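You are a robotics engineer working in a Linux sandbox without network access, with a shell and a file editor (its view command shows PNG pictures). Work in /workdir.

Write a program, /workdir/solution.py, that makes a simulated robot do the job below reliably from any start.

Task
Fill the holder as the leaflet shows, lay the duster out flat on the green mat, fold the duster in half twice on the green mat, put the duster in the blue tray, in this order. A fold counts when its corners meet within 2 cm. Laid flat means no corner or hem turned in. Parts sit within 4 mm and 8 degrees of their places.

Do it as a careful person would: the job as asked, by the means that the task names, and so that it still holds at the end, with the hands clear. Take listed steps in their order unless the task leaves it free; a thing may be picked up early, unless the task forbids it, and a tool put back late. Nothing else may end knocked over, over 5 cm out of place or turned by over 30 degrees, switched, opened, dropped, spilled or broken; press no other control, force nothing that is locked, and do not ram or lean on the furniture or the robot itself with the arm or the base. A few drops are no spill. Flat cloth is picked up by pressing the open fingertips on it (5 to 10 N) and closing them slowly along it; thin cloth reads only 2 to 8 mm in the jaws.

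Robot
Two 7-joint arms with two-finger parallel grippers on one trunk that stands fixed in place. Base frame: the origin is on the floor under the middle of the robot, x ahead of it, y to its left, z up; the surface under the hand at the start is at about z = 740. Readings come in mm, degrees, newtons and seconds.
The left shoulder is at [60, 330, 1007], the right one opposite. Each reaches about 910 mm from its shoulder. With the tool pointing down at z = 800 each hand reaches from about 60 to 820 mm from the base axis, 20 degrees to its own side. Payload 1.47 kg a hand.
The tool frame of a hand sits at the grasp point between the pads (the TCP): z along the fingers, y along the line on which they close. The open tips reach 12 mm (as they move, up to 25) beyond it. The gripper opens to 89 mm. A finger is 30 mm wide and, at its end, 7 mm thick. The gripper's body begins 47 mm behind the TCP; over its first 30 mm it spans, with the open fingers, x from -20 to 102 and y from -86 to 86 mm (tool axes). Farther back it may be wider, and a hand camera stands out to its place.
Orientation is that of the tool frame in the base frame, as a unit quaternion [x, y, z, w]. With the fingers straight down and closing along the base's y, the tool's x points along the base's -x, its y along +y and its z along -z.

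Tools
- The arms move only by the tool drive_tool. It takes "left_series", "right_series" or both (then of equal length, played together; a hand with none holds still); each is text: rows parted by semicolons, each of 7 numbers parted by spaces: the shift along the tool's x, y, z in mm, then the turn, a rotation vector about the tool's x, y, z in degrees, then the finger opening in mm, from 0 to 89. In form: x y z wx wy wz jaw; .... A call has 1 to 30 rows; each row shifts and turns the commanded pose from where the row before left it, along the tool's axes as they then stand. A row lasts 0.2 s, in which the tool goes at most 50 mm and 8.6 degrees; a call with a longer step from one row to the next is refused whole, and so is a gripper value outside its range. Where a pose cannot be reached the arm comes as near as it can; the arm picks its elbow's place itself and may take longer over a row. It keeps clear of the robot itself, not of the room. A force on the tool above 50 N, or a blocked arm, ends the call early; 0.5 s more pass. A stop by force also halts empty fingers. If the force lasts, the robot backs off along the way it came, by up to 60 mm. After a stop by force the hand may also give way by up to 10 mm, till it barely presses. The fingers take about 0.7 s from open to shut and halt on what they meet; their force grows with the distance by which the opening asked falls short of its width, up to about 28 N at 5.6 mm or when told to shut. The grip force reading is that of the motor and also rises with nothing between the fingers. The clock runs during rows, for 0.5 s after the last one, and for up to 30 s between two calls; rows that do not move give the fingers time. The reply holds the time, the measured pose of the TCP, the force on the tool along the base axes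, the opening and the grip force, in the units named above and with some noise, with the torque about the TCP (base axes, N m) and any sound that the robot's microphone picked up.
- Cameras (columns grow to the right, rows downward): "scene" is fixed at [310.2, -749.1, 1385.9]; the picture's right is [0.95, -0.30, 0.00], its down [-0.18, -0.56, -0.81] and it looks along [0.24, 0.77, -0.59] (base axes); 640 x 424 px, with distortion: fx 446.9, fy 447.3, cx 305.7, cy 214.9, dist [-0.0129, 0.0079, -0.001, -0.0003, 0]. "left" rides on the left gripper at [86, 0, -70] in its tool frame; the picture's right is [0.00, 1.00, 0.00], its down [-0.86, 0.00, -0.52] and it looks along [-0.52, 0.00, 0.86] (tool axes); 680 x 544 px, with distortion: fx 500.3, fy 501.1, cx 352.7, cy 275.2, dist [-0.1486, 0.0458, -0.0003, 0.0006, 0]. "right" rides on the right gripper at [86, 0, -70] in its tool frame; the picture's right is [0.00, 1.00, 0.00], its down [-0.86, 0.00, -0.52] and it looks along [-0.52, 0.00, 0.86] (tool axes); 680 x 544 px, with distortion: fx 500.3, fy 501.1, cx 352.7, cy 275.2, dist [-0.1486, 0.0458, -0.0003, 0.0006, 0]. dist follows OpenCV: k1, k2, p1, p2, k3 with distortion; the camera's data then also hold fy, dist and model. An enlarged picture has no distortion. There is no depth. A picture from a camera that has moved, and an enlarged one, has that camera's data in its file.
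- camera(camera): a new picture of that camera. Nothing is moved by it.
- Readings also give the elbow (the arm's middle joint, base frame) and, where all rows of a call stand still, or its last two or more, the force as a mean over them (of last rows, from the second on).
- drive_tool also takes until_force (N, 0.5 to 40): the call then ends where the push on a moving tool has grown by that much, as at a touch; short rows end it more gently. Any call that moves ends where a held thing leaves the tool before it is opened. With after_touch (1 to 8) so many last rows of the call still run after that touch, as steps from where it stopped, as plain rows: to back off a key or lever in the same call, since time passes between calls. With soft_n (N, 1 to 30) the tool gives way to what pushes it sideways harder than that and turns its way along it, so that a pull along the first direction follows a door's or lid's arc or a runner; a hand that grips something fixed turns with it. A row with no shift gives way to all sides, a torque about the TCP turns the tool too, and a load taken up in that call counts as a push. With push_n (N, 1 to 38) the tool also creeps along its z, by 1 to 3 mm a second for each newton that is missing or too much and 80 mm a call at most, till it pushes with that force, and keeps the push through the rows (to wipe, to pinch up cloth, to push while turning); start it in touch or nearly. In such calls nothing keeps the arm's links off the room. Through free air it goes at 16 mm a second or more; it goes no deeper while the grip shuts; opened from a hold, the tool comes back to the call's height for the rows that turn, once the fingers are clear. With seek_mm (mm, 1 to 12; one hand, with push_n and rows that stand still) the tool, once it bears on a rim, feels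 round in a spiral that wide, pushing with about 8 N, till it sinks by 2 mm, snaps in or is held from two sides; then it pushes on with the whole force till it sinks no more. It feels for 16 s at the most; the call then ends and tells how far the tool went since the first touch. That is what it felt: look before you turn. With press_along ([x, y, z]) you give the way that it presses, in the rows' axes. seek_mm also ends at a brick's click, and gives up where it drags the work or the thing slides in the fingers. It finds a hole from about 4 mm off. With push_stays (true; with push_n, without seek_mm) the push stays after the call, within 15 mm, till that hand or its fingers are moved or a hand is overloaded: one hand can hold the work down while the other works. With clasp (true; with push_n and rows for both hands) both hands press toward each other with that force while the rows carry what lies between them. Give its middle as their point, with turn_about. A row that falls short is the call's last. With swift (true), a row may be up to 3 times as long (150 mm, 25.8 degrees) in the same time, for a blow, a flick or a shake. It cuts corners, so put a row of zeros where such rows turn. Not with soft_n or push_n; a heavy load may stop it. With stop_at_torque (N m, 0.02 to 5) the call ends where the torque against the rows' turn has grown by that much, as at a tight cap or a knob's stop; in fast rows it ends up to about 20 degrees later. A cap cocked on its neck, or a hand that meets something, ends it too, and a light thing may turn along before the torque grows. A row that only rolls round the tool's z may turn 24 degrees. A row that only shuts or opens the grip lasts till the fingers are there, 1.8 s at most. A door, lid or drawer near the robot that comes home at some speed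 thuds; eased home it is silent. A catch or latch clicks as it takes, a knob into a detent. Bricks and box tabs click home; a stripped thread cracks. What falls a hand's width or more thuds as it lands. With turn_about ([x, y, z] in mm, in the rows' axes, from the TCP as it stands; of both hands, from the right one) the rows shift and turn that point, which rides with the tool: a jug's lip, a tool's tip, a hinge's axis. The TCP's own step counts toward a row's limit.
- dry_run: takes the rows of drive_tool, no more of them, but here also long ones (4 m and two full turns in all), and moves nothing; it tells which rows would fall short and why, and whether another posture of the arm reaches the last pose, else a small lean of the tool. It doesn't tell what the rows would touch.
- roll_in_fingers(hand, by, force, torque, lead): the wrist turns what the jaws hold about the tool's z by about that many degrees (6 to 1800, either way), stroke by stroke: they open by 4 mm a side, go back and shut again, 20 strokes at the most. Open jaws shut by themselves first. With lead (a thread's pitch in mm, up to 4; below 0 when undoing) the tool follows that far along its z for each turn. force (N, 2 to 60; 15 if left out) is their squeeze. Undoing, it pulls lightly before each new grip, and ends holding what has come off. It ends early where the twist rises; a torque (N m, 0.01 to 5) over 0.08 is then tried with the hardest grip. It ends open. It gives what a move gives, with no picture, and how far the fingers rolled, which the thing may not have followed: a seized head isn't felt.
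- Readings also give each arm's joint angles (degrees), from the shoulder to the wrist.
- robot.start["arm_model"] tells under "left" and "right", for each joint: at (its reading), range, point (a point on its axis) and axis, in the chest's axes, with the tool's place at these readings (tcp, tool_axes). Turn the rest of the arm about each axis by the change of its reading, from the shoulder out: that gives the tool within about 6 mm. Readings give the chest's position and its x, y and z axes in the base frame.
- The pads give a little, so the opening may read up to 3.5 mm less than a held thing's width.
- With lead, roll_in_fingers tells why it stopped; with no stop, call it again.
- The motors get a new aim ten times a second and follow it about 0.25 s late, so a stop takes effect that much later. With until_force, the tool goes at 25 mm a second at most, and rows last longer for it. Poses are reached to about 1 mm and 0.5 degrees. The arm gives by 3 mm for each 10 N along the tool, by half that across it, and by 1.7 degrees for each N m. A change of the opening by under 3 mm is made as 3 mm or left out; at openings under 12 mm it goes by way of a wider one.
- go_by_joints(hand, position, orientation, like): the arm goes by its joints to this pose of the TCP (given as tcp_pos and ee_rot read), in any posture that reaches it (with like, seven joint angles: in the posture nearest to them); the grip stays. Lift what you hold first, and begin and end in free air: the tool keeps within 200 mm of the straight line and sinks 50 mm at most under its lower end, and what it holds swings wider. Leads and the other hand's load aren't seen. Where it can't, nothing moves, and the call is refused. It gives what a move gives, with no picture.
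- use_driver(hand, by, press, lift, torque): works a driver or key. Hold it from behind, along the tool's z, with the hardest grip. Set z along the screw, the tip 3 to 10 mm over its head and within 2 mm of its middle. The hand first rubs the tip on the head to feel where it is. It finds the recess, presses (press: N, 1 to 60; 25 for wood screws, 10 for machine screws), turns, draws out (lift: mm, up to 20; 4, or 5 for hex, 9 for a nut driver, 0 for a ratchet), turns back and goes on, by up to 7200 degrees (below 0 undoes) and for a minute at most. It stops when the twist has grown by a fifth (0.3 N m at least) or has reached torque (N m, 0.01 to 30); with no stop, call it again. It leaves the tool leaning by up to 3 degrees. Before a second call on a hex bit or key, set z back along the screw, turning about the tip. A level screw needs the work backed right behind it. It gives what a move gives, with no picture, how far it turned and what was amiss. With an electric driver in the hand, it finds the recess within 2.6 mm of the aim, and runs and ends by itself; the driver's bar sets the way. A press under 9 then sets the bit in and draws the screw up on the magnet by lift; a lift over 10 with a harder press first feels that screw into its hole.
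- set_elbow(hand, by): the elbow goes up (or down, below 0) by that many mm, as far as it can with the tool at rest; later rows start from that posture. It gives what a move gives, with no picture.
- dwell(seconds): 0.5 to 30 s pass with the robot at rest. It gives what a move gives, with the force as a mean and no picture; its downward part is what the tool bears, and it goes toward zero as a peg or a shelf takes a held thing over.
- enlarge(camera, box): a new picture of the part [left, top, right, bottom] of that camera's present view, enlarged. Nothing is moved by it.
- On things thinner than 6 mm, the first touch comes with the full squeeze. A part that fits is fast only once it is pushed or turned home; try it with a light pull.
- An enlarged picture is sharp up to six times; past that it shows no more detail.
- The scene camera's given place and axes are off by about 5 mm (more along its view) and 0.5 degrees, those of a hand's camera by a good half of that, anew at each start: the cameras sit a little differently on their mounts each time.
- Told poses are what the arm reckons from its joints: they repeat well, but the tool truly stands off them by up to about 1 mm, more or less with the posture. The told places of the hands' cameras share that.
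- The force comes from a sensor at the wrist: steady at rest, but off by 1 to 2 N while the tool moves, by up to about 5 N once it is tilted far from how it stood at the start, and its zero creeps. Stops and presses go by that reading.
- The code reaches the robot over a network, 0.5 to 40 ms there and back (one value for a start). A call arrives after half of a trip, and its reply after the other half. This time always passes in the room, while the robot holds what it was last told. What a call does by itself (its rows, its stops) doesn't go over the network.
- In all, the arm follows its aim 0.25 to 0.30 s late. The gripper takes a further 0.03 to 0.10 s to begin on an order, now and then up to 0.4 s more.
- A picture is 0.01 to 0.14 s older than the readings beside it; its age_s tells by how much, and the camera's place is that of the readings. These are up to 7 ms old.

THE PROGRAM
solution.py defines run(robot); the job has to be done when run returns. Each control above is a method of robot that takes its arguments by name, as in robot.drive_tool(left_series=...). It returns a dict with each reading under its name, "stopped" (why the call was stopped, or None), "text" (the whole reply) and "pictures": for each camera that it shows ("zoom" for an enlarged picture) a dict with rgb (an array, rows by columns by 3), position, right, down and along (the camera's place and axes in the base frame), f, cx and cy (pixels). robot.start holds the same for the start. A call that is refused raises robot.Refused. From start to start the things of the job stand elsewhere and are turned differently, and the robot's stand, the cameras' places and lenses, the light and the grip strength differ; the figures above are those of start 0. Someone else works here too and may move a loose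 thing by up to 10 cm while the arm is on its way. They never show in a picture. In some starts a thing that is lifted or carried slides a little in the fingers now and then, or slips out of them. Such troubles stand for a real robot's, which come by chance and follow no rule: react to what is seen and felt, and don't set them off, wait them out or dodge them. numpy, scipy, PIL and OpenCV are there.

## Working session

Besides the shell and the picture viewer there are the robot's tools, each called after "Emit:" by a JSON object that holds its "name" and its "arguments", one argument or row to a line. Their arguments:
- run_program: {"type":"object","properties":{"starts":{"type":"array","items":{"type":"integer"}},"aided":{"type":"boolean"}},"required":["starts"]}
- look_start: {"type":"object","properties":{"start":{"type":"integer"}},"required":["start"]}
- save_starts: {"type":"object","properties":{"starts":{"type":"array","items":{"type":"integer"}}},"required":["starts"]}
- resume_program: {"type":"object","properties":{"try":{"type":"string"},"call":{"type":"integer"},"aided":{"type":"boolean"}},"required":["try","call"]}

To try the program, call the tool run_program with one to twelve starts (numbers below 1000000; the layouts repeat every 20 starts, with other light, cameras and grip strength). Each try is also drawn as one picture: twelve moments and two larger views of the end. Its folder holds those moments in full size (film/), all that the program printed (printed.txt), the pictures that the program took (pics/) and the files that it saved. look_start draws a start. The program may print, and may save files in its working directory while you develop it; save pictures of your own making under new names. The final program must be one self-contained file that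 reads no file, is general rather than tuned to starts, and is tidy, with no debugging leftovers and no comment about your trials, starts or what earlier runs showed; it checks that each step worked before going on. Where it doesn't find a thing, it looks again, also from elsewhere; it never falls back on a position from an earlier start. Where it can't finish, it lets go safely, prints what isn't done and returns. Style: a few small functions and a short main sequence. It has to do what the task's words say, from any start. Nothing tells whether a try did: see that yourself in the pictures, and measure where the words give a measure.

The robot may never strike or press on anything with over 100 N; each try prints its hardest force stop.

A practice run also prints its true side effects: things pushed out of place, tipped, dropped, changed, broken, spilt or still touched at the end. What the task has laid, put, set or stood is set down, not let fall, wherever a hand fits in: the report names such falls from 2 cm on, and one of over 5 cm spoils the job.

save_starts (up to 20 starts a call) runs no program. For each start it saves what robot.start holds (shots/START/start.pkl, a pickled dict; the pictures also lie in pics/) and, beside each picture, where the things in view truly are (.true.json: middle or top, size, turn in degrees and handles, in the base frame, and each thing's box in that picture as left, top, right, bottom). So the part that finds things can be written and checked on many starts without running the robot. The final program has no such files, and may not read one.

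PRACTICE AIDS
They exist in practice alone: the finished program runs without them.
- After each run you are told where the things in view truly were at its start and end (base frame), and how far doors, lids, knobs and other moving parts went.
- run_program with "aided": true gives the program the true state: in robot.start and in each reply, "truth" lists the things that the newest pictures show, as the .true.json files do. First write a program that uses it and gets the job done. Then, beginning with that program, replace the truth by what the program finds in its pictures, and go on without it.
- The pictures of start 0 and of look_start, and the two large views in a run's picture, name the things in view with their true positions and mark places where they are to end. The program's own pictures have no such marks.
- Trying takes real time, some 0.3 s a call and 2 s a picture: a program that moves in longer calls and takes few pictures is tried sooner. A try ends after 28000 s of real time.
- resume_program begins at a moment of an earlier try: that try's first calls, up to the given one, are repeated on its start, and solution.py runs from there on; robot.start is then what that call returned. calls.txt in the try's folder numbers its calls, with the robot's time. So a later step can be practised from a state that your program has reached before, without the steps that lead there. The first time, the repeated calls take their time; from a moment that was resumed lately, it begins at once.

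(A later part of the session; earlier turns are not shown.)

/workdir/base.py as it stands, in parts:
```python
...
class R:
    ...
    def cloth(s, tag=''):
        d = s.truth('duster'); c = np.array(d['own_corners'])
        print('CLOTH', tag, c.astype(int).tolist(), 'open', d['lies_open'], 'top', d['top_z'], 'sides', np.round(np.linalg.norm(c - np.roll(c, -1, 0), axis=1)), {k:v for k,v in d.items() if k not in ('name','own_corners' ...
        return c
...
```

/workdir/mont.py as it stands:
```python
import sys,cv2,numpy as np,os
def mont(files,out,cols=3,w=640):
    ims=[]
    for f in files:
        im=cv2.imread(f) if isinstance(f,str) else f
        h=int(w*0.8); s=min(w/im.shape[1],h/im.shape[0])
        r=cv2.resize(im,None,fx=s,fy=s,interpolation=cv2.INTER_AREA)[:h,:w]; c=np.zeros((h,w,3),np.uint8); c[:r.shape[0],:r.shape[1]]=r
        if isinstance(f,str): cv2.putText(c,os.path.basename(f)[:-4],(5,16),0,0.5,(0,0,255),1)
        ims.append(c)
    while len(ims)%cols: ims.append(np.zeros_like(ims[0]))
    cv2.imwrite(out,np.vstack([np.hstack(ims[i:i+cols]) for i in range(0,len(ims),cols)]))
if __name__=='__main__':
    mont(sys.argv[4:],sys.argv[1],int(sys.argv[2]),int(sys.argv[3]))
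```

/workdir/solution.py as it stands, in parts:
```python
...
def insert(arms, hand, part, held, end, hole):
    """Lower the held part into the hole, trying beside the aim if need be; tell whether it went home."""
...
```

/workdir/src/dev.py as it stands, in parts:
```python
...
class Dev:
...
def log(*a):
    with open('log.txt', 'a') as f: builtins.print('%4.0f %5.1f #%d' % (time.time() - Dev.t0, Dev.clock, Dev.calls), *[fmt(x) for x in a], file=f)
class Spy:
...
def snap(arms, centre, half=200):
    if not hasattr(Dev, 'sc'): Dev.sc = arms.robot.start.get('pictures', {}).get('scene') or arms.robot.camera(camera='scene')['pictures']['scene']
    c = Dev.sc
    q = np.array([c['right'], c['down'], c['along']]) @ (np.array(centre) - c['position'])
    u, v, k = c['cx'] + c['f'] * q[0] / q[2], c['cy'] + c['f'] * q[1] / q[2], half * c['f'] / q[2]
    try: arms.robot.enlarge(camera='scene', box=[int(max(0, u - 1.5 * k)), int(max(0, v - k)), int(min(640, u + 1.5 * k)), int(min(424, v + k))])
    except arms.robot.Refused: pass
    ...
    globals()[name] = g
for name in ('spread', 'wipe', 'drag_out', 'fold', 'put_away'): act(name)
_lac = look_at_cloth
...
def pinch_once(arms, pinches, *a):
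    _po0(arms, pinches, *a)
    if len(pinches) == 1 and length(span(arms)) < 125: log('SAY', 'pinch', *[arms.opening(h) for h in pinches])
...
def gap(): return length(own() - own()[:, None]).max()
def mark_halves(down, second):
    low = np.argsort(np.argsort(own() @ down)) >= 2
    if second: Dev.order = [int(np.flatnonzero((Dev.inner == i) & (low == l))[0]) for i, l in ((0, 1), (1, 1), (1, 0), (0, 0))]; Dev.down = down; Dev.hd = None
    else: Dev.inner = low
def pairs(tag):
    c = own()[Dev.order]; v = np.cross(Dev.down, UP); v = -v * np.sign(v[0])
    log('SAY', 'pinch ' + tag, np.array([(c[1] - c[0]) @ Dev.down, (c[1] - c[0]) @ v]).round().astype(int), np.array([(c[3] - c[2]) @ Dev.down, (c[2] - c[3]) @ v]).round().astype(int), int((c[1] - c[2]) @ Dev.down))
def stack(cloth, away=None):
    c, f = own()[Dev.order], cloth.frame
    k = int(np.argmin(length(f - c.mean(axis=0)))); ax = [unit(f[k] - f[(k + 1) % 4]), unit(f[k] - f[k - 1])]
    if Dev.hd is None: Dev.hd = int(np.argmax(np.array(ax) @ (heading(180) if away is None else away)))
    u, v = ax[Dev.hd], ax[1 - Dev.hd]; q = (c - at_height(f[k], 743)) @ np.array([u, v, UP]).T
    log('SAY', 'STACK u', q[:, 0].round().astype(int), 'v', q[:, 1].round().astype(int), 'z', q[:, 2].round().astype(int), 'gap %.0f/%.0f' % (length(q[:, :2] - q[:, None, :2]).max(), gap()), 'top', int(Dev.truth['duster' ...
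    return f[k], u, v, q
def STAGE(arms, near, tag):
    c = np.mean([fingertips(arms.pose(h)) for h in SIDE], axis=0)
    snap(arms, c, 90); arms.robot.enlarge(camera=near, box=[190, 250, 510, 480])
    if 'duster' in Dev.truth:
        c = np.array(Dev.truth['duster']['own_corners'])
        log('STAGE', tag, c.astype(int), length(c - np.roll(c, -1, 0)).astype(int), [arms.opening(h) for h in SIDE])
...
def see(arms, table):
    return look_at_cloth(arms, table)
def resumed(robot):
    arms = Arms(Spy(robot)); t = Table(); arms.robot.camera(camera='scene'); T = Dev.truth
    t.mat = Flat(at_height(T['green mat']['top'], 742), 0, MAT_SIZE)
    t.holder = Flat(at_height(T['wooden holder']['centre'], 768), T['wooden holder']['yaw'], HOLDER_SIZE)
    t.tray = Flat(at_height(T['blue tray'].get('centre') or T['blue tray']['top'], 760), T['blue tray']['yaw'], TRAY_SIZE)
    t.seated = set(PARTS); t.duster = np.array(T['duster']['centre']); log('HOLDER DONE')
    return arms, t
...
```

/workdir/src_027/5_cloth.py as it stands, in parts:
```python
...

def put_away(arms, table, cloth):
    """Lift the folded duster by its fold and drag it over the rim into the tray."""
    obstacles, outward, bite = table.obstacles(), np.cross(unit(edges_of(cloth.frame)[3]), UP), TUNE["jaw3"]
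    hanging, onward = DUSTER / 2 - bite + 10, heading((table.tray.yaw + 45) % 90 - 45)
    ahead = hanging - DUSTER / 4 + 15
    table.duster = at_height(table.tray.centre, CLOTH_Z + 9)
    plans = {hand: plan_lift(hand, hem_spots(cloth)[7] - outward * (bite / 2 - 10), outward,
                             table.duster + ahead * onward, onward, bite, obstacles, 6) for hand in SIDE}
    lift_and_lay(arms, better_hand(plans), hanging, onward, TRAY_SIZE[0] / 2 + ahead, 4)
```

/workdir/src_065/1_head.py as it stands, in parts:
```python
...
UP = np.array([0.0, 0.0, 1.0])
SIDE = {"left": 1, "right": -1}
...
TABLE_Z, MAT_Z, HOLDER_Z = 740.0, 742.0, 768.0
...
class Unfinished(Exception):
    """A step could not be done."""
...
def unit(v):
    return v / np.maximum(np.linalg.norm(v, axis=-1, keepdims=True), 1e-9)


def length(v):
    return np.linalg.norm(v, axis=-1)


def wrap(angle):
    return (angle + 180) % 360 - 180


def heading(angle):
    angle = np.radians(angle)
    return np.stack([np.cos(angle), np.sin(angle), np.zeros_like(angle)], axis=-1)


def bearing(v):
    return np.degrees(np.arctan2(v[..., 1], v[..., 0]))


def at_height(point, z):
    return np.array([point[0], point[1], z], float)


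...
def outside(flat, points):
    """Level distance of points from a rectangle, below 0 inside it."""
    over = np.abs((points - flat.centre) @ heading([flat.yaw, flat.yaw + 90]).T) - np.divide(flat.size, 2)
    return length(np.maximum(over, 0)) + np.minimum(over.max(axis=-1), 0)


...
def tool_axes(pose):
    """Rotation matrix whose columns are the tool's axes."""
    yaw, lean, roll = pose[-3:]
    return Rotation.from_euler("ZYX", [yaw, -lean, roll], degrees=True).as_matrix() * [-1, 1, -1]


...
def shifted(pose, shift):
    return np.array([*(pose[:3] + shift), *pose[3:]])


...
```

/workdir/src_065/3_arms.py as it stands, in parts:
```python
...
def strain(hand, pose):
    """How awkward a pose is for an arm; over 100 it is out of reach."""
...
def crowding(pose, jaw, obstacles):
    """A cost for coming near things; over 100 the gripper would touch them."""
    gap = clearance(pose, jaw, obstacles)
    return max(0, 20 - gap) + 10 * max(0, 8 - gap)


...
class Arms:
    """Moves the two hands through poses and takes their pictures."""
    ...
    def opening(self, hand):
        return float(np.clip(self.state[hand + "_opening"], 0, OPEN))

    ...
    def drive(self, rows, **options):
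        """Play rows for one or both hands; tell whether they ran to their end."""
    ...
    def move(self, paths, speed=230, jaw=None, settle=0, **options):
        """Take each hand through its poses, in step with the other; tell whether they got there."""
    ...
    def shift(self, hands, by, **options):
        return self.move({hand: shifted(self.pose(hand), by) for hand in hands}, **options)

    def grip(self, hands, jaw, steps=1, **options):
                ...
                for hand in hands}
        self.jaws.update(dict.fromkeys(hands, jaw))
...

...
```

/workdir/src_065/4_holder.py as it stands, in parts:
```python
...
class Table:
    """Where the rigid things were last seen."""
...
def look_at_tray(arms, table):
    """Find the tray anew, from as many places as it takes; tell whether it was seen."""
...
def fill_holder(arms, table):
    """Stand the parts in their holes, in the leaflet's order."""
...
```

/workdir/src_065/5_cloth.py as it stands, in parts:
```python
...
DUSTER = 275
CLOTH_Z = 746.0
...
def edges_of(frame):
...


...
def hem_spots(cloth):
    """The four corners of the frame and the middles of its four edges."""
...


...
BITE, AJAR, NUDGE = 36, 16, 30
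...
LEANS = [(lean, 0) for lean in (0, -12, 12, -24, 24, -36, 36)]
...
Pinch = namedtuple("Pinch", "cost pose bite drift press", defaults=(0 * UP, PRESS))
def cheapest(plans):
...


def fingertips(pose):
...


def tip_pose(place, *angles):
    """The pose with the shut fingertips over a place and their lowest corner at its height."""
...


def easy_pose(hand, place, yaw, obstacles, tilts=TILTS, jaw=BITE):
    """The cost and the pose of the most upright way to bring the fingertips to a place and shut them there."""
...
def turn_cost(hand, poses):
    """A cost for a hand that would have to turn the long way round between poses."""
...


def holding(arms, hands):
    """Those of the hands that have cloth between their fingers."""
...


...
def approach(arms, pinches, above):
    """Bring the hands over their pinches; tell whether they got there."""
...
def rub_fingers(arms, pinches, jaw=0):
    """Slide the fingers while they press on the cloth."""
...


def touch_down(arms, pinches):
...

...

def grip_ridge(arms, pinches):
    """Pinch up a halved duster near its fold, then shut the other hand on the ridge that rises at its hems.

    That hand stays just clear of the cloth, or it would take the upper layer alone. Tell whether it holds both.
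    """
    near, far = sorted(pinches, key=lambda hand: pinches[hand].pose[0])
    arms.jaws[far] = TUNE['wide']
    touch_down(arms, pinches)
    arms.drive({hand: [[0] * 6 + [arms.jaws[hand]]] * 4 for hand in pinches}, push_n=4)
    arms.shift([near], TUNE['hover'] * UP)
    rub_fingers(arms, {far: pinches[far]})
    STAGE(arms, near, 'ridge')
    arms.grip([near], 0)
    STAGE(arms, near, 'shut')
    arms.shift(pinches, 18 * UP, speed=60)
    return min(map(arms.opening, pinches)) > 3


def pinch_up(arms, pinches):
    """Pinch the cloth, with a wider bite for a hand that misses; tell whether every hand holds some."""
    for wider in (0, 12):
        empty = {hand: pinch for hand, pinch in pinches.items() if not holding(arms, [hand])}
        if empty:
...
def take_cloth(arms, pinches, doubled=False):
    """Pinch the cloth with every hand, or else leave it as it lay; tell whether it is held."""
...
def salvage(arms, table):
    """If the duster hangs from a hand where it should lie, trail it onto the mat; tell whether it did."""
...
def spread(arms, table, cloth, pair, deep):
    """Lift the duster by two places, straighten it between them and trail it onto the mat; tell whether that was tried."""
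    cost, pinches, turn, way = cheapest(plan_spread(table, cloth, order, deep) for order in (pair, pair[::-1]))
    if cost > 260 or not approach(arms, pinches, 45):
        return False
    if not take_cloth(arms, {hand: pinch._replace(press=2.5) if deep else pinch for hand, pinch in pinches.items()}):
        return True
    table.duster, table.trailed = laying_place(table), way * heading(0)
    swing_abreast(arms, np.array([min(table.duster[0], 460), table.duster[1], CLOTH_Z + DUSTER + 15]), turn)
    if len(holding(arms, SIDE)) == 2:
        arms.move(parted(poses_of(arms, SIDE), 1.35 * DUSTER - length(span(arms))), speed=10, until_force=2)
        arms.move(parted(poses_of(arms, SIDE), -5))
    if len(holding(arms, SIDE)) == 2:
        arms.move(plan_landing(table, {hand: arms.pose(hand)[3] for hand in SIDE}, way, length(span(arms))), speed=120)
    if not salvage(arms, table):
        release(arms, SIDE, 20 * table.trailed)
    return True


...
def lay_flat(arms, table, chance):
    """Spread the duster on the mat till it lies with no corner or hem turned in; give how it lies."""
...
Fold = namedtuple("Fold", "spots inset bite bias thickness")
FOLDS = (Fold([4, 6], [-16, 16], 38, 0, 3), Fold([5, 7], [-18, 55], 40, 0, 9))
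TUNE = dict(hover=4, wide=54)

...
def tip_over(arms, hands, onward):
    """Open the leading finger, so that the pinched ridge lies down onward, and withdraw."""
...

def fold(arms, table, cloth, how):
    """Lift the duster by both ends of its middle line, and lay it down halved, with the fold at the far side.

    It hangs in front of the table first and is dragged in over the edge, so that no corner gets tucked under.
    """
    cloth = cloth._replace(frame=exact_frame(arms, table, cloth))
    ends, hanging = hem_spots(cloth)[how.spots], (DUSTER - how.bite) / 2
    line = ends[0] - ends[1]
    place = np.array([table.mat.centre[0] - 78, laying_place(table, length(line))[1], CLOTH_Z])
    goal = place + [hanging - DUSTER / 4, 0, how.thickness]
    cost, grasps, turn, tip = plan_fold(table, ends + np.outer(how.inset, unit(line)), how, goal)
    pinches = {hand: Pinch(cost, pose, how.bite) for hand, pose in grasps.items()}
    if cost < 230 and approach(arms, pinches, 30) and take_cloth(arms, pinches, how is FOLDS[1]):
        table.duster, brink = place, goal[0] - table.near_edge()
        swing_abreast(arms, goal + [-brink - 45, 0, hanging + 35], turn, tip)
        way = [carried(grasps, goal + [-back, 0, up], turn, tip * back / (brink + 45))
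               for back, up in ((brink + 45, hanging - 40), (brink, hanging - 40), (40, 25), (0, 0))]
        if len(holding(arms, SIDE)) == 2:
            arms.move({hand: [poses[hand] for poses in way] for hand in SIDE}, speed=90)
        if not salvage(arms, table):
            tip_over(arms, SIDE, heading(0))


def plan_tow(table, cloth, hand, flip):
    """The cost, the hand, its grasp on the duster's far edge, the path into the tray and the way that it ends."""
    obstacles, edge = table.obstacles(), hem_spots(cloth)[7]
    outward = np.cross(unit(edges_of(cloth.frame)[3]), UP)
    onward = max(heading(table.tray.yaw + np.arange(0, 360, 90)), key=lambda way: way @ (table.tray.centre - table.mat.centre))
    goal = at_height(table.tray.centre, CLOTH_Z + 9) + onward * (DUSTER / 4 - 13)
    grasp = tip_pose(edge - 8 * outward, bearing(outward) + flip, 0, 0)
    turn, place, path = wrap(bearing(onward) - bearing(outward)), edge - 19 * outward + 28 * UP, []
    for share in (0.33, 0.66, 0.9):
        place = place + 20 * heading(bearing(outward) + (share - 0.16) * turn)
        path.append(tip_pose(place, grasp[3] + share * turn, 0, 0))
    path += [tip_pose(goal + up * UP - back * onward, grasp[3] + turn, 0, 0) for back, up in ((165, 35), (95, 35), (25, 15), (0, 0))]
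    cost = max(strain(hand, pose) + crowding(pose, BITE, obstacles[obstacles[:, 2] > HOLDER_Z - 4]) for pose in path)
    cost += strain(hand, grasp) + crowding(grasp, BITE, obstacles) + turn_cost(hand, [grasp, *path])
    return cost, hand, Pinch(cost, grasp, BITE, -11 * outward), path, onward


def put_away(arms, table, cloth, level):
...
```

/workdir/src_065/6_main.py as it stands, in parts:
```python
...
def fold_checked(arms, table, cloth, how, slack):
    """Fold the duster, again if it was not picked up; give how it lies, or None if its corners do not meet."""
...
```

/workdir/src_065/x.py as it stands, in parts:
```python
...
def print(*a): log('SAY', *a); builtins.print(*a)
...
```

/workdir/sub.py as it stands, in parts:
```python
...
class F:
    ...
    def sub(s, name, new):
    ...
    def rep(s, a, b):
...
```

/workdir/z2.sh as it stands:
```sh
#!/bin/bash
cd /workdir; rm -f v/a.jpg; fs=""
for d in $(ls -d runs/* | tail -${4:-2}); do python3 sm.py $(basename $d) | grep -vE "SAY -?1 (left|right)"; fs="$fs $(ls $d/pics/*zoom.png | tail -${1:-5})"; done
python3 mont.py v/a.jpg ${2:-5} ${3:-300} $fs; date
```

```bash
cd /workdir && python3 - <<'E'
from sub import F
f=F('5_cloth.py')
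f.sub('grip_ridge','''
def grip_ridge(arms, pinches):
    """Shut both hands on the ridge of a halved duster, at the fold first; tell whether they hold both layers.

    The fingers stay just clear of the cloth, or they would drag the upper layer over the lower one.
    """
    touch_down(arms, pinches)
    arms.drive({hand: [[0] * 6 + [arms.jaws[hand]]] * 4 for hand in pinches}, push_n=4)
    arms.shift(pinches, TUNE['hover'] * UP)
    for hand in sorted(pinches, key=lambda hand: -pinches[hand].pose[0]):
        across = tool_axes(arms.pose(hand))[:, 1]
        for aside in (0, 14, -14):
            if aside:
                arms.grip([hand], 18)
                arms.move({hand: [shifted(arms.pose(hand), aside * across), arms.pose(hand)]}, speed=40)
            arms.grip([hand], 0)
            log('SAY', 'pinch', hand[0], arms.opening(hand))
            if arms.opening(hand) < 6.5:
                break
    arms.shift(pinches, 18 * UP, speed=60)
    return all(2.7 < arms.opening(hand) < 6.5 for hand in pinches)
''')
f.rep('''Fold([5, 7], [-18, 55], 40, 0, 9))
TUNE = dict(hover=4, wide=54)''','''Fold([5, 7], [-18, 22], 46, 0, 9))
TUNE = dict(hover=4, wide=65, inset=50)''')
f.rep('''def fold(arms, table, cloth, how):''','''def raise_ridge(arms, table, hems, crease):
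    """Push up a ridge across the middle of a halved duster, near enough to the fold for both layers to follow."""
    place, obstacles = crease + TUNE['inset'] * unit(hems - crease), table.obstacles()
    cost, pose, hand = cheapest((*easy_pose(hand, place, bearing(crease - hems) + flip, obstacles, LEANS, TUNE['wide']), hand)
                                for hand, flip in product(SIDE, (0, 180)))
    pinches = {hand: Pinch(cost, pose, TUNE['wide'])}
    if approach(arms, pinches, 30):
        touch_down(arms, pinches)
        rub_fingers(arms, pinches, 20)
        arms.shift([hand], 40 * UP, speed=80, jaw=24)


def fold(arms, table, cloth, how):''')
f.rep('''    if cost < 230 and approach(arms, pinches, 30) and take_cloth(arms, pinches, how is FOLDS[1]):''','''    if how is FOLDS[1]:
        raise_ridge(arms, table, *ends)
    if cost < 230 and approach(arms, pinches, 35) and take_cloth(arms, pinches, how is FOLDS[1]):''')
f.sub('plan_tow','''
def plan_tow(table, cloth, hand, flip):
    """The cost, the hand, its grasp on the corner where the folds cross, the path into the tray and the way that it ends."""
    obstacles, corner = table.obstacles(), cloth.frame[np.argmin(length(cloth.frame - table.crossing))]
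    outward = unit(corner - cloth.centre)
    onward = max(heading(table.tray.yaw + np.arange(45, 360, 90)), key=lambda way: way @ (table.tray.centre - cloth.centre + 150 * outward))
    goal = at_height(table.tray.centre, CLOTH_Z + 9) + onward * (length(corner - cloth.centre) - 32)
    grasp = tip_pose(corner - 13 * outward, bearing(outward) + flip, 0, 0)
    turn, place, path = wrap(bearing(onward) - bearing(outward)), corner - 34 * outward + 28 * UP, []
    for share in (0.33, 0.66, 0.9):
        place = place + abs(turn) / 4.5 * heading(bearing(outward) + (share - 0.16) * turn)
        path.append(tip_pose(place, grasp[3] + share * turn, 0, 0))
    path += [tip_pose(goal + up * UP - back * onward, grasp[3] + turn, 0, 0) for back, up in ((200, 38), (130, 38), (25, 15), (0, 0))]
    cost = max(strain(hand, pose) + crowding(pose, BITE, obstacles[obstacles[:, 2] > HOLDER_Z - 4]) for pose in path)
    cost += strain(hand, grasp) + crowding(grasp, 42, obstacles) + turn_cost(hand, [grasp, *path])
    return cost, hand, Pinch(cost, grasp, 42, -21 * outward), path, onward
''')
f.sub('put_away','''
def put_away(arms, table, cloth):
    """Take the folded duster by the corner where all its layers join, and tow it into the tray."""
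    if not look_at_tray(arms, table):
        raise Unfinished("the blue tray was not found")
    cost, hand, nip, path, onward = cheapest(plan_tow(table, cloth, *how) for how in product(SIDE, (-90, 90)))
    if cost < 150 and approach(arms, {hand: nip}, 30):
        pinch_once(arms, {hand: nip})
        if holding(arms, [hand]):
            arms.move({hand: path}, speed=70)
            table.crossing = fingertips(arms.pose(hand))
            table.duster = table.crossing - 60 * onward
        tip_over(arms, [hand], onward)
        look_at_tray(arms, table)
''')
f.rep('''        if not salvage(arms, table):
            tip_over(arms, SIDE, heading(0))''','''        table.crossing = fingertips(arms.pose(max(SIDE, key=lambda hand: grasps[hand][0])))
        if not salvage(arms, table):
            tip_over(arms, SIDE, heading(0))''')
d=F('dev.py')
d.rep('''def STAGE(''','''_pf = plan_fold
def plan_fold(table, ends, how, goal):
    r = _pf(table, ends, how, goal)
    if 'duster' in Dev.truth and r[1]:
        try:
            mark_halves(heading(-r[2]), how is FOLDS[1])
            if how is FOLDS[1]: pairs('s')
        except IndexError: Dev.order = [0, 1, 2, 3]; Dev.down = heading(-r[2]); Dev.hd = None; log('SAY', 'pinch order?')
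    return r
_rr = raise_ridge
def raise_ridge(arms, table, *a):
    _rr(arms, table, *a); snap(arms, np.mean(a, axis=0), 100); pairs('r')
_gr = grip_ridge
def grip_ridge(arms, pinches):
    r = _gr(arms, pinches); arms.robot.enlarge(camera=min(pinches, key=lambda h: pinches[h].pose[0]), box=[190, 250, 510, 480]); pairs('g'); return r
def STAGE(''')
E
cat > src/p.py <<'E'
RNG = np.random.default_rng()
def run(robot):
    Dev.limit = LIMIT
    try:
        if RESUME: arms, table = resumed(robot); Dev.inner = np.array([1, 0, 0, 1], bool)
        else:
            arms, table = Arms(Spy(robot)), Table(); fill_holder(arms, table); log('HOLDER DONE')
        chance = np.random.default_rng(0)
        while True:
            if RESUME: cloth = see(arms, table)
            else: cloth = fold_checked(arms, table, lay_flat(arms, table, chance), FOLDS[0], 4)
            if cloth is None: continue
            fold(arms, table, cloth, FOLDS[1]); cloth = see(arms, table)
            if gap() < 60: stack(cloth)
            if gap() < 40 or RESUME and gap() < 60:
                put_away(arms, table, cloth); cloth = see(arms, table); stack(cloth); log('SAY', 'in', outside(table.tray, cloth.outline).max(), (cloth.centre - table.tray.centre)[:2])
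            if RESUME: break
    except Exception:
        import traceback; log(traceback.format_exc()[-500:])
    log('DONE')
RESUME, LIMIT = True, 2300
E
grep -n "class Table" -A22 src/4_holder.py | head -40; ./build.sh p
```

```text
7:class Table:
8-    """Where the rigid things were last seen."""
9-
10-    def __init__(self):
11-        self.mat = self.tray = self.holder = self.duster = None
12-        self.stances = {}
13-        self.seated, self.handled = set(), set()
14-        self.heap = np.zeros((0, 3))
15-        self.trailed = np.zeros(3)
16-        self.goes, self.nudged = 0, False
17-
18-    def hole(self, part):
19-        return self.holder.centre + part.hole * heading(self.holder.yaw)
20-
21-    def stance(self, part):
22-        return Stance(self.hole(part) - HOLE_DEPTH * UP, UP) if part in self.seated else self.stances.get(part)
23-
24-    def spots(self, centre, half):
25-        """Places on the table round a centre, clear of the duster."""
26-        spots = grid(at_height(centre, MAT_Z), half, 3).reshape(-1, 3)
27-        room, _ = cKDTree(self.heap[:, :2]).query(spots[:, :2])
28-        return spots[(spots[:, 0] > self.near_edge()) & (room > 18)]
29-
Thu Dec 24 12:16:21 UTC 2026
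```

Emit:
{"name": "resume_program", "arguments": {
  "try": "044_start123",
  "call": 190,
  "aided": true
}}

```text
start 123: the program ran to its end; ended at 491 s after 50 calls; force stops 0; side effects: none; picture: runs/067_start123/film.png
truly, at the start (base frame, mm): wooden holder middle [716.0, -7.0, 753.0], turned -84.0 degrees; spray bottle middle [468.0, 69.0, 799.0], turned -14.0 degrees; glue stick middle [553.0, -24.0, 786.0], turned -6.0 degrees; grease pot middle [505.0, -101.0, 766.0], turned -39.0 degrees; oil bottle middle [363.0, 134.0, 790.0], turned -144.0 degrees; nozzle tube middle [641.0, 97.0, 774.0], turned -147.0 degrees; duster middle [498.0, 218.0, 758.0], its own corners [[581.0, 281.0, 741.0], [567.0, 190.0, 757.0], [416.0, 181.0, 742.0], [417.0, 275.0, 745.0]], 25% lying open; green mat top [497.0, -48.0, 742.0], turned -90.0 degrees; blue tray top [574.0, -269.0, 745.0], turned -175.0 degrees; blue tray middle [574.0, -269.0, 752.0], turned -175.0 degrees
truly, at the end (base frame, mm): wooden holder middle [717.0, -7.0, 753.0], turned -84.0 degrees; spray bottle middle [707.0, 85.0, 806.0], turned 35.0 degrees; glue stick middle [712.0, 40.0, 793.0], turned -36.0 degrees; grease pot middle [716.0, -10.0, 773.0], turned -59.0 degrees; oil bottle middle [722.0, -64.0, 798.0], turned -154.0 degrees; nozzle tube middle [728.0, -103.0, 781.0], turned -86.0 degrees; duster middle [582.0, -243.0, 752.0], its own corners [[527.0, -178.0, 774.0], [542.0, -171.0, 773.0], [536.0, -176.0, 784.0], [532.0, -174.0, 778.0]], 25% lying open; green mat top [497.0, -48.0, 742.0], turned -90.0 degrees; blue tray top [574.0, -269.0, 745.0], turned -175.0 degrees; blue tray middle [574.0, -269.0, 752.0], turned -175.0 degrees
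```

```bash
cd /workdir && ./z2.sh 4 4 400 1
```

```text
== 067_start123 pokes 0 seats 0 ups 0 stops 0 notes 0; end 233s
50 Ps [10,-6] [-4,2] 274 Pr [11,-6] [-3,1] 240 Pr 4.00 Pl 4.50 Pg [11,-10] [0,2] 220 (4.8 4.0) 97>fold_second 26 #33 p4 d[5,7,2,3] e[145,141,138,139] GAP 17 [[-13,-10,3],[-9,-4,4],[-7,-3,12]]
!SAY STACK u [-14,0,-4,-7] v [-3,-11,-6,-5] z [1,4,5,13] gap 16/17 top 17
(3.2)>put_away 25 #49 p7 d[8,6,3,6] e[143,141,140,139] GAP 17 [[-15,-7,1],[-10,-3,5],[-6,-5,11]]
!SAY STACK u [-15,-1,-5,-10] v [-8,-18,-13,-14] z [30,31,35,41] gap 16/17 top 42
!SAY in 10.80 [10.9,23.9]
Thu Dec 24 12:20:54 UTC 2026
```

View /workdir/v/a.jpg

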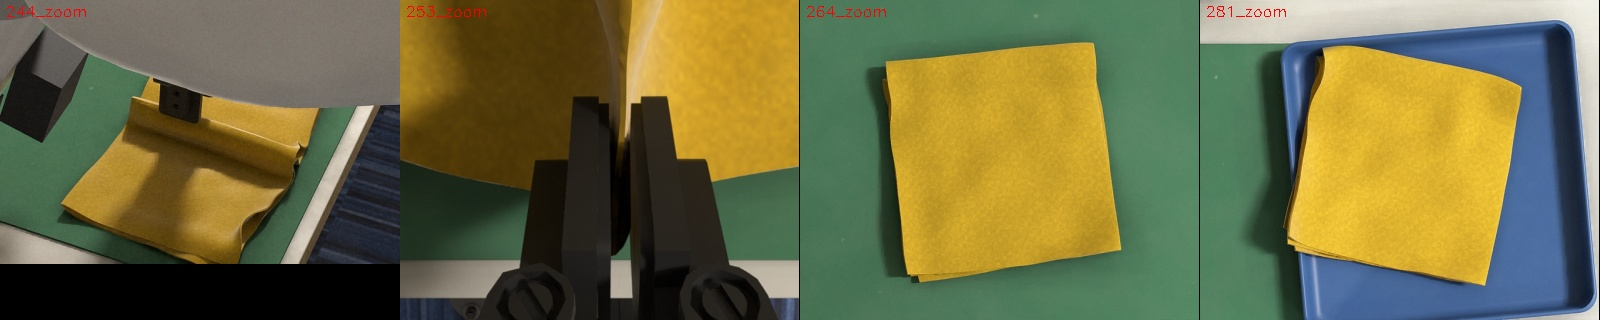

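```bash
cd /workdir && cp src/5_cloth.py src/old_5_corner_tow.txt && python3 - <<'E'
from sub import F
f=F('5_cloth.py')
f.sub('plan_tow','''
def plan_tow(table, cloth, hand, flip):
    """The cost, the hand, its grasp on the duster's first fold, the path into the tray and the way that it ends."""
    obstacles, normals = table.obstacles(), np.cross(unit(edges_of(cloth.frame)), UP)
    side = np.argmax(normals @ table.spine)
    edge, outward = hem_spots(cloth)[4 + side], normals[side]
    onward = max(heading(table.tray.yaw + np.arange(0, 360, 90)), key=lambda way: way @ (table.tray.centre - table.mat.centre))
    goal = at_height(table.tray.centre, CLOTH_Z + 9) + onward * (DUSTER / 4 - TUNE['deep'] + 4)
    grasp = tip_pose(edge + (20 - TUNE['deep']) * outward, bearing(outward) + flip, 0, TUNE['roll'] * np.sign(flip))
    turn, place, path = wrap(bearing(onward) - bearing(outward)), edge - TUNE['deep'] * outward + 28 * UP, []
    for share in (0.33, 0.66, 0.9):
        place = place + abs(turn) / 4.5 * heading(bearing(outward) + (share - 0.16) * turn)
        path.append(tip_pose(place, grasp[3] + share * turn, 0, 0))
    path += [tip_pose(goal + up * UP - back * onward, grasp[3] + turn, 0, 0)
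             for back, up in ((165, 35), (95, 35), (25, 15), (0, 0)) if back == 0 or back < (goal - place) @ onward + 10]
    cost = max(strain(hand, pose) + crowding(pose, BITE, obstacles[obstacles[:, 2] > HOLDER_Z - 4]) for pose in path)
    cost += strain(hand, grasp) + crowding(grasp, 40, obstacles) + turn_cost(hand, [grasp, *path])
    return cost, hand, Pinch(cost, grasp, 40, -20 * outward), path, onward
''')
f.rep('''            table.crossing = fingertips(arms.pose(hand))
            table.duster = table.crossing - 60 * onward
''','''            table.duster, table.spine = fingertips(arms.pose(hand)) - 45 * onward, onward
''')
f.rep('''        table.crossing = fingertips(arms.pose(max(SIDE, key=lambda hand: grasps[hand][0])))
''','''        table.spine = heading(bearing(-line) + turn)
''')
f.rep("inset=50)","inset=50, deep=28, roll=5)")
f.rep("by the corner where all its layers join","by its first fold")
E
python3 - <<'E'
import sys; sys.path.insert(0,'/workdir')
import subprocess; subprocess.run(['./build.sh','p'],cwd='/workdir')
from solution import *
for flip in (90,-90):
    y=tool_axes((0+flip,0,5*np.sign(flip)))[:,1]; y=y*np.sign(y[0]); print(y[2])
E
```

```text
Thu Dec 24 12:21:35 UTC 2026
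-0.08715574274765817
-0.08715574274765817
```

Emit:
{"name": "resume_program", "arguments": {
  "try": "044_start123",
  "call": 190,
  "aided": true
}}

```text
start 123: the program ran to its end; ended at 491 s after 50 calls; force stops 0; side effects: none; picture: runs/068_start123/film.png
truly, at the start (base frame, mm): wooden holder middle [716.0, -7.0, 753.0], turned -84.0 degrees; spray bottle middle [468.0, 69.0, 799.0], turned -14.0 degrees; glue stick middle [553.0, -24.0, 786.0], turned -6.0 degrees; grease pot middle [505.0, -101.0, 766.0], turned -39.0 degrees; oil bottle middle [363.0, 134.0, 790.0], turned -144.0 degrees; nozzle tube middle [641.0, 97.0, 774.0], turned -147.0 degrees; duster middle [498.0, 218.0, 758.0], its own corners [[581.0, 281.0, 741.0], [567.0, 190.0, 757.0], [416.0, 181.0, 742.0], [417.0, 275.0, 745.0]], 25% lying open; green mat top [497.0, -48.0, 742.0], turned -90.0 degrees; blue tray top [574.0, -269.0, 745.0], turned -175.0 degrees; blue tray middle [574.0, -269.0, 752.0], turned -175.0 degrees
truly, at the end (base frame, mm): wooden holder middle [717.0, -7.0, 753.0], turned -84.0 degrees; spray bottle middle [707.0, 85.0, 806.0], turned 35.0 degrees; glue stick middle [712.0, 40.0, 793.0], turned -36.0 degrees; grease pot middle [716.0, -10.0, 773.0], turned -59.0 degrees; oil bottle middle [722.0, -64.0, 798.0], turned -154.0 degrees; nozzle tube middle [728.0, -103.0, 781.0], turned -86.0 degrees; duster middle [576.0, -251.0, 752.0], its own corners [[506.0, -191.0, 751.0], [525.0, -182.0, 757.0], [517.0, -186.0, 762.0], [506.0, -191.0, 753.0]], 27% lying open; green mat top [497.0, -48.0, 742.0], turned -90.0 degrees; blue tray top [574.0, -269.0, 745.0], turned -175.0 degrees; blue tray middle [574.0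, -269.0, 752.0], turned -175.0 degrees
```

```bash
cd /workdir && ./z2.sh 4 4 400 1
```

```text
== 068_start123 pokes 0 seats 0 ups 0 stops 0 notes 0; end 236s
50 Ps [10,-6] [-4,2] 274 Pr [11,-6] [-3,2] 241 Pr 4.00 Pl 4.50 Pg [18,-8] [30,-18] 210 (4.5 4.0) 96>fold_second 26 #33 p4 d[7,18,5,3] e[146,152,139,142] GAP 28 [[-20,-9,3],[-17,-5,3],[1,8,10]]
!SAY STACK u [-21,-2,-5,-21] v [-15,-24,-20,-7] z [0,3,3,10] gap 26/28 top 27
(1.9)>put_away 26 #49 p7 d[3,12,5,5] e[145,145,142,139] GAP 22 [[0,0,2],[19,9,6],[11,5,11]]
!SAY STACK u [-18,0,0,-11] v [-6,-16,-16,-10] z [14,8,10,19] gap 21/22 top 22
!SAY in -4.14 [2.8,15.2]
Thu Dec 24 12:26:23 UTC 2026
```

View /workdir/v/a.jpg

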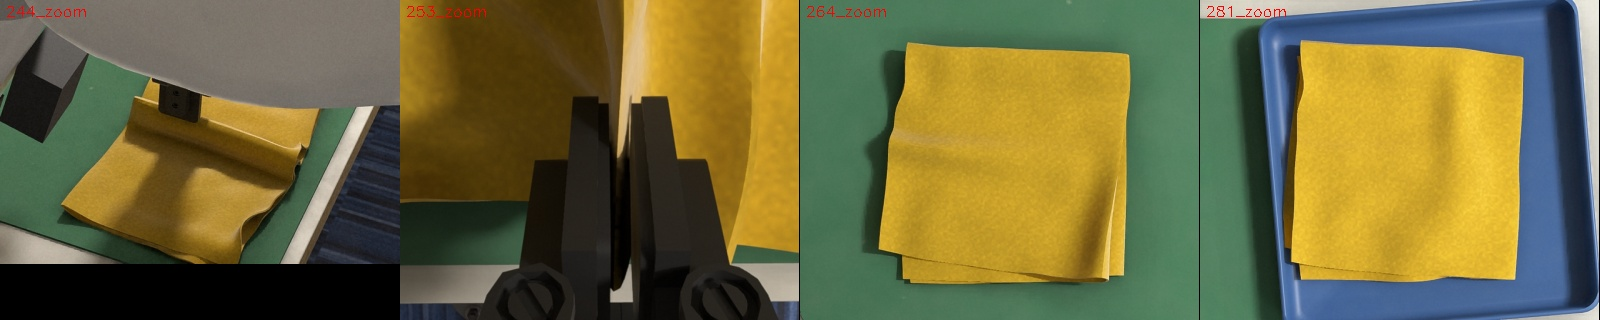

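```bash
cd /workdir && for r in 067 068; do sed -n '/pinch r \[/,/pinch g/p' runs/${r}_start123/log.txt | cut -c1-110 | tail -16; done; python3 mont.py v/a.jpg 2 700 runs/067_start123/pics/253_zoom.png runs/068_start123/pics/253_zoom.png runs/068_start123/pics/244_zoom.png; ls runs/068_start123/film
```

```text
  48 426.4 #17   mv r [473.1,-16.4,809.3,-179.9,24.0,0.1] F [0.2,0.2,0.2] w 46.40 q [1,43,40,92,-13,73,43]
  48 426.4 #17 approach {left:(53.76 [355.8,-15.5,774.3,180.0,-24.0,0.0] 46 [0.0,0.0,0.0] 6.50) right:(53.76 [
  52 428.9 #18   mv l [356.2,-15.0,773.6,-179.9,-24.0,0.0] F [0.3,0.5,2.0] w 45.60 q [42,15,9,138,-62,24,108] 
  52 428.9 #18   mv r [472.5,-15.1,773.7,179.6,24.0,0.1] F [0.3,0.3,0.4] w 46.40 q [2,46,38,93,-14,69,43] unti
  52 428.9 #18   mv touch
  56 430.2 #19   mv l [356.3,-14.9,773.2,179.9,-24.1,0.2] F [0.4,1.0,4.0] w 45.60 q [42,15,9,138,-63,23,109] p
  56 430.2 #19   mv r [471.8,-15.0,770.6,179.7,23.9,-0.0] F [-0.1,-0.2,4.1] w 46.40 q [2,46,38,94,-14,68,43] p
  58 431.0 #20   mv l [356.1,-14.9,776.0,-180.0,-24.0,0.1] F [0.0,0.4,0.7] w 45.60 q [42,14,9,139,-62,24,108]
  58 431.0 #20   mv r [470.5,-15.5,772.1,179.6,24.0,0.1] F [0.3,0.1,0.2] w 46.40 q [2,46,38,94,-14,68,43]
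  64 432.9 #21   mv r [471.2,-15.2,772.5,179.7,24.0,-0.0] F [0.1,0.7,0.8] w 4.00 q [2,46,38,94,-14,68,43]
  64 432.9 #21 SAY pinch r 4.00
  69 434.5 #22   mv l [356.2,-15.1,776.2,-180.0,-24.1,0.1] F [0.2,0.4,1.2] w 4.50 q [42,14,9,139,-62,24,108]
  69 434.5 #22 SAY pinch l 4.50
  73 435.6 #23   mv l [356.1,-14.9,794.0,-180.0,-24.0,0.1] F [0.1,0.5,0.6] w 4.50 q [42,11,11,140,-57,25,103]
  73 435.6 #23   mv r [471.0,-15.4,790.3,179.7,24.0,-0.0] F [0.3,0.5,0.5] w 4.00 q [2,44,38,93,-13,70,43]
  74 435.6 #24 SAY pinch g [11,-10] [0,2] 220
  51 426.3 #17   mv r [473.6,-15.9,810.0,179.8,24.0,-0.2] F [0.4,0.4,0.0] w 45.60 q [1,43,39,92,-12,73,42]
  51 426.3 #17 approach {left:(53.90 [355.6,-15.1,774.3,179.9,-24.0,0.0] 46 [0.0,0.0,0.0] 6.50) right:(53.90 [
  55 428.8 #18   mv l [355.6,-15.5,772.9,179.7,-24.0,0.0] F [0.1,0.1,2.3] w 46.10 q [44,15,8,138,-62,23,108] u
  55 428.8 #18   mv r [473.3,-15.5,771.2,179.8,24.1,-0.1] F [0.5,0.3,1.1] w 45.60 q [3,46,37,93,-13,68,42] unt
  55 428.8 #18   mv touch
  59 430.1 #19   mv l [356.0,-15.4,772.7,179.5,-24.0,0.0] F [-0.7,0.0,3.4] w 46.10 q [44,15,8,138,-62,23,108] 
  59 430.1 #19   mv r [472.8,-15.3,771.0,179.8,23.9,-0.1] F [1.3,0.2,4.1] w 46.10 q [3,46,37,93,-13,68,42] pus
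  62 431.7 #20   mv l [356.4,-16.4,774.5,179.6,-24.0,-0.1] F [0.2,0.3,0.7] w 45.60 q [44,14,8,138,-62,23,108]
  62 431.7 #20   mv r [471.8,-15.5,773.2,179.6,24.3,0.1] F [0.3,0.1,0.2] w 45.60 q [3,46,37,93,-13,69,42]
  68 433.2 #21   mv r [472.0,-15.5,773.6,179.8,24.2,0.1] F [0.4,0.2,0.3] w 4.00 q [3,46,37,93,-13,69,42]
  68 433.2 #21 SAY pinch r 4.00
  78 435.8 #22   mv l [356.5,-16.3,775.5,179.7,-24.1,0.0] F [0.5,0.9,2.5] w 4.50 q [44,14,8,138,-62,23,108]
  78 435.8 #22 SAY pinch l 4.50
  83 436.7 #23   mv l [356.2,-16.1,792.0,179.7,-24.0,0.0] F [0.8,0.3,0.9] w 4.50 q [43,11,10,139,-57,25,103]
  83 436.7 #23   mv r [471.6,-14.8,790.9,179.8,24.3,0.1] F [0.0,0.2,0.4] w 4.00 q [3,44,38,93,-12,71,42]
  84 436.7 #24 SAY pinch g [18,-8] [30,-18] 210
00_394s.png
01_396s.png
02_396s.png
03_419s.png
04_419s.png
05_421s.png
06_421s.png
07_446s.png
08_446s.png
09_470s.png
10_470s.png
11_491s.png
```

View /workdir/v/a.jpg

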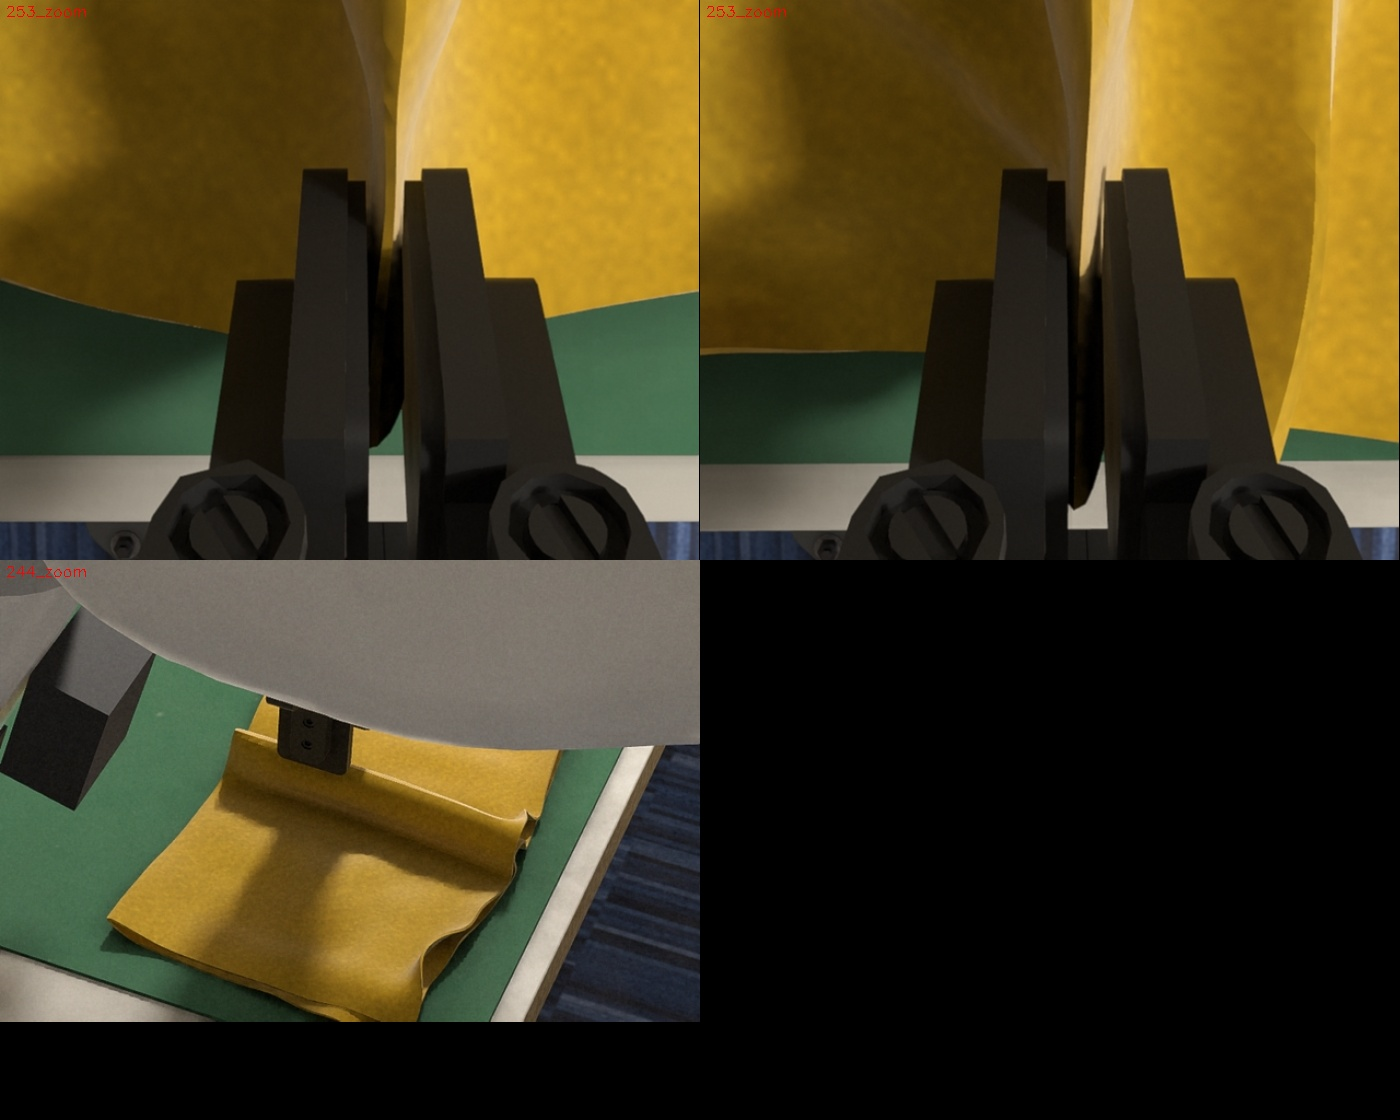

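```bash
cd /workdir && cat pk.py; sed -n 1,110p src/2_vision.py
```

```text
import pickle, cv2, numpy as np, sys
def load(run):
    out = {}
    with open(f'/workdir/runs/{run}/pics.pkl','rb') as f:
        while True:
            try: d = pickle.load(f)
            except EOFError: break
            out[d['n']] = d
    return out
def rgb(d): return cv2.imdecode(d['shot']['rgb'], 1)[:, :, ::-1].copy()
def pic(d):
    import solution as S
    shot = dict(d['shot']); shot['rgb'] = rgb(d)
    p = S.Picture(shot, d['white'], d['pose'], d['jaw']); p.n = d['n']; p.raw = shot['rgb']; p.truth = d['truth']; p.pose = d['pose']; p.jaw = d['jaw']
    return p
def sheet(ims, cols, width, out):
    ims = [cv2.resize(i, (width, int(width * i.shape[0] / i.shape[1])), interpolation=cv2.INTER_AREA) for i in ims]
    h = max(i.shape[0] for i in ims)
    ims = [np.pad(i, ((0, h - i.shape[0]), (0, 0), (0, 0))) for i in ims]
    while len(ims) % cols: ims.append(np.zeros_like(ims[0]))
    cv2.imwrite(out, np.vstack([np.hstack(ims[k:k + cols]) for k in range(0, len(ims), cols)])[:, :, ::-1])
if __name__ == '__main__':
    cols, width = int(sys.argv[1]), int(sys.argv[2]); ims = []
    for a in sys.argv[3:]:
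        if 'start' in a: D = load(a); tag = a; continue
        lo, _, hi = a.partition('-')
        for n in range(int(lo), int(hi or lo) + 1):
            if n not in D: continue
            im = rgb(D[n]); cv2.putText(im, f'{tag[9:]} p{n}', (5, 30), 0, 1, (255, 0, 0), 2); ims.append(im)
    sheet(ims, cols, width, '/workdir/v/a.jpg')
# ---------------------------------------------------------------- pictures

def white_of(rgb):
    """The colour of the white table, taken round the green mat where a picture shows that."""
    red, green, blue = np.moveaxis(cv2.blur(rgb, (5, 5)).astype(float), -1, 0)
    pale = (green > 100) & (green < 250) & (red > 0.93 * green) & (blue > 0.68 * red) & (blue < 1.04 * red)
    mat = ndimage.minimum_filter((green > 1.15 * red) & (green > 1.1 * blue), 15)
    for chosen in (pale & ndimage.maximum_filter(mat, 121), pale):
        if chosen.sum() > 500:
            dim = chosen & (red <= max(248, np.quantile(red[chosen], 0.1)))
            shares = [np.median(red[dim] / green[dim]), 1, np.quantile(blue[chosen] / green[chosen], 0.6)]
            return np.median(green[chosen]) * np.array(shares)
    return np.full(3, 170.0)


def balanced(rgb, white, burnt):
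    """A picture divided by its white, with burnt-out channels made good from the others."""
    red, green, blue = np.moveaxis(rgb / white, -1, 0)
    green = green + burnt[..., 1] * np.maximum(blue - green, 0.7 * (green - blue))
    red = red + burnt[..., 0] * np.maximum(green + 0.25 * (green - blue) - red, 0)
    return cv2.GaussianBlur(np.dstack([red, green, blue]).astype(np.float32), (0, 0), 0.8)


def colour_maps(rgb, glare):
    """How well each pixel of a balanced picture matches each named colour, from 0 to 1."""
    hue, sat, val = np.moveaxis(cv2.cvtColor(rgb, cv2.COLOR_RGB2HSV), -1, 0)

    def near(middle, spread):
        return ramp(np.abs(wrap(hue - middle)), spread + 10, spread)

    timber = near(45, 13) * ramp(sat, 0.1, 0.16) * ramp(sat, 0.42, 0.32) * val
    brightest = np.maximum(cv2.dilate(np.maximum(timber, glare * val), np.ones((31, 31))), 0.4)
    return {
        "white": ramp(sat, 0.32, 0.2) * ramp(val, 0.25, 0.45),
        "black": ramp(sat * val, 0.16, 0.07) * (0.3 * ramp(val, 1.1, 0.8) + 0.7 * ramp(val, 0.6, 0.3)),
        "cream": near(60, 30) * ramp(sat, 0.5, 0.38) * ramp(val, 0.15, 0.3),
        "red": near(0, 12) * ramp(sat, 0.15, 0.35),
        "yellow": near(46, 14) * ramp(sat, 0.33, 0.5),
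        "green": near(135, 12) * ramp(sat, 0.38, 0.54),
        "mat": near(147, 18) * ramp(sat, 0.1, 0.22),
        "blue": near(216, 12) * ramp(sat, 0.1, 0.28) * ramp(val, 0.2, 0.45),
        "purple": near(259, 14) * ramp(sat, 0.2, 0.36),
        "wood": np.maximum(ramp(timber / brightest, 0.6, 0.9), 0.65 * glare),
    }


class Picture:
    """A hand camera's picture with its geometry, its colours and the part not hidden by the fingers."""

    def __init__(self, shot, white, pose, jaw):
        self.eye = np.array(shot["position"])
        self.axes = np.array([shot["right"], shot["down"], shot["along"]])
        self.focal = np.array([shot["f"], shot.get("fy", shot["f"])])
        self.middle = np.array([shot["cx"], shot["cy"]])
        self.dist = np.array(shot.get("dist", np.zeros(5)), float)
        burnt = ramp(cv2.blur(shot["rgb"].astype(np.float32), (3, 3)), 248, 253)
        self.rgb = balanced(shot["rgb"], white, burnt)
        self.colours = colour_maps(self.rgb, burnt[..., 1])
        self.clear = np.ones(self.rgb.shape[:2], np.float32)
        for box in finger_boxes(jaw):
            corners = self.pixels(pose[:3] + box_points(box, 100) @ tool_axes(pose).T)
            hull = cv2.convexHull(corners.astype(np.int32))
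            cv2.fillConvexPoly(self.clear, hull, 0)
            cv2.polylines(self.clear, [hull], True, 0, 24)

    def pixels(self, points):
        local = (points - self.eye) @ self.axes.T
        depth = np.maximum(local[..., 2], 1e-3)
        x, y = np.clip(local[..., 0] / depth, -2, 2), np.clip(local[..., 1] / depth, -2, 2)
        k1, k2, p1, p2, k3 = self.dist
        r2 = x * x + y * y
        gain = 1 + r2 * (k1 + r2 * (k2 + r2 * k3))
        bent = [x * gain + 2 * p1 * x * y + p2 * (r2 + 2 * x * x), y * gain + 2 * p2 * x * y + p1 * (r2 + 2 * y * y)]
        return np.stack(bent, axis=-1) * self.focal + self.middle

    def on_level(self, point, z):
        """Where the line of sight through a point meets the height z."""
        return self.eye + (point - self.eye) * (z - self.eye[2]) / (point[2] - self.eye[2])


def sample(image, pixels):
    return ndimage.map_coordinates(image, [pixels[..., 1], pixels[..., 0]], order=1)


def colour_at(pictures, colour, points):
    """The mean match of a colour at points, and whether any picture shows them."""
    total, count = 0, 0
    for picture in pictures:
        pixels = picture.pixels(points)
        clear = sample(picture.clear, pixels)
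        total, count = total + clear * sample(picture.colours[colour], pixels), count + clear
    return total / np.maximum(count, 1e-3), count > 0.5


def find_edges(picture, pixels, normals, colours, reach):
    """Along each outward normal, the offset at which its colour ends, and how clear that edge is."""
    offsets = np.arange(-reach - 3, reach + 3.1, 0.5)
    lines = pixels[:, None] + offsets[:, None] * normals[:, None]
    match = np.zeros(lines.shape[:2])
    for colour in set(colours):
        match[colours == colour] = sample(picture.colours[colour], lines[colours == colour])
    tone = np.sqrt(np.stack([sample(picture.rgb[..., k], lines) for k in range(3)], axis=-1) + 0.02)
    clear = sample(picture.clear, lines)
    ends = np.clip(match[:, :-12] - match[:, 12:], 0, 0.5) * 2 * clear[:, :-12] * clear[:, 12:]
    strength, offsets = ends * length(tone[:, 8:-4] - tone[:, 4:-8]), offsets[6:-6]
    peak = offsets[np.argmax(strength * np.exp(-0.5 * (offsets / reach) ** 2), axis=1)]
    strength = strength * (np.abs(offsets - peak[:, None]) <= 1.5)
    weight = strength ** 3 + 1e-12
    return weight @ offsets / weight.sum(axis=1), ramp(strength.max(axis=1), 0.015, 0.06)
```

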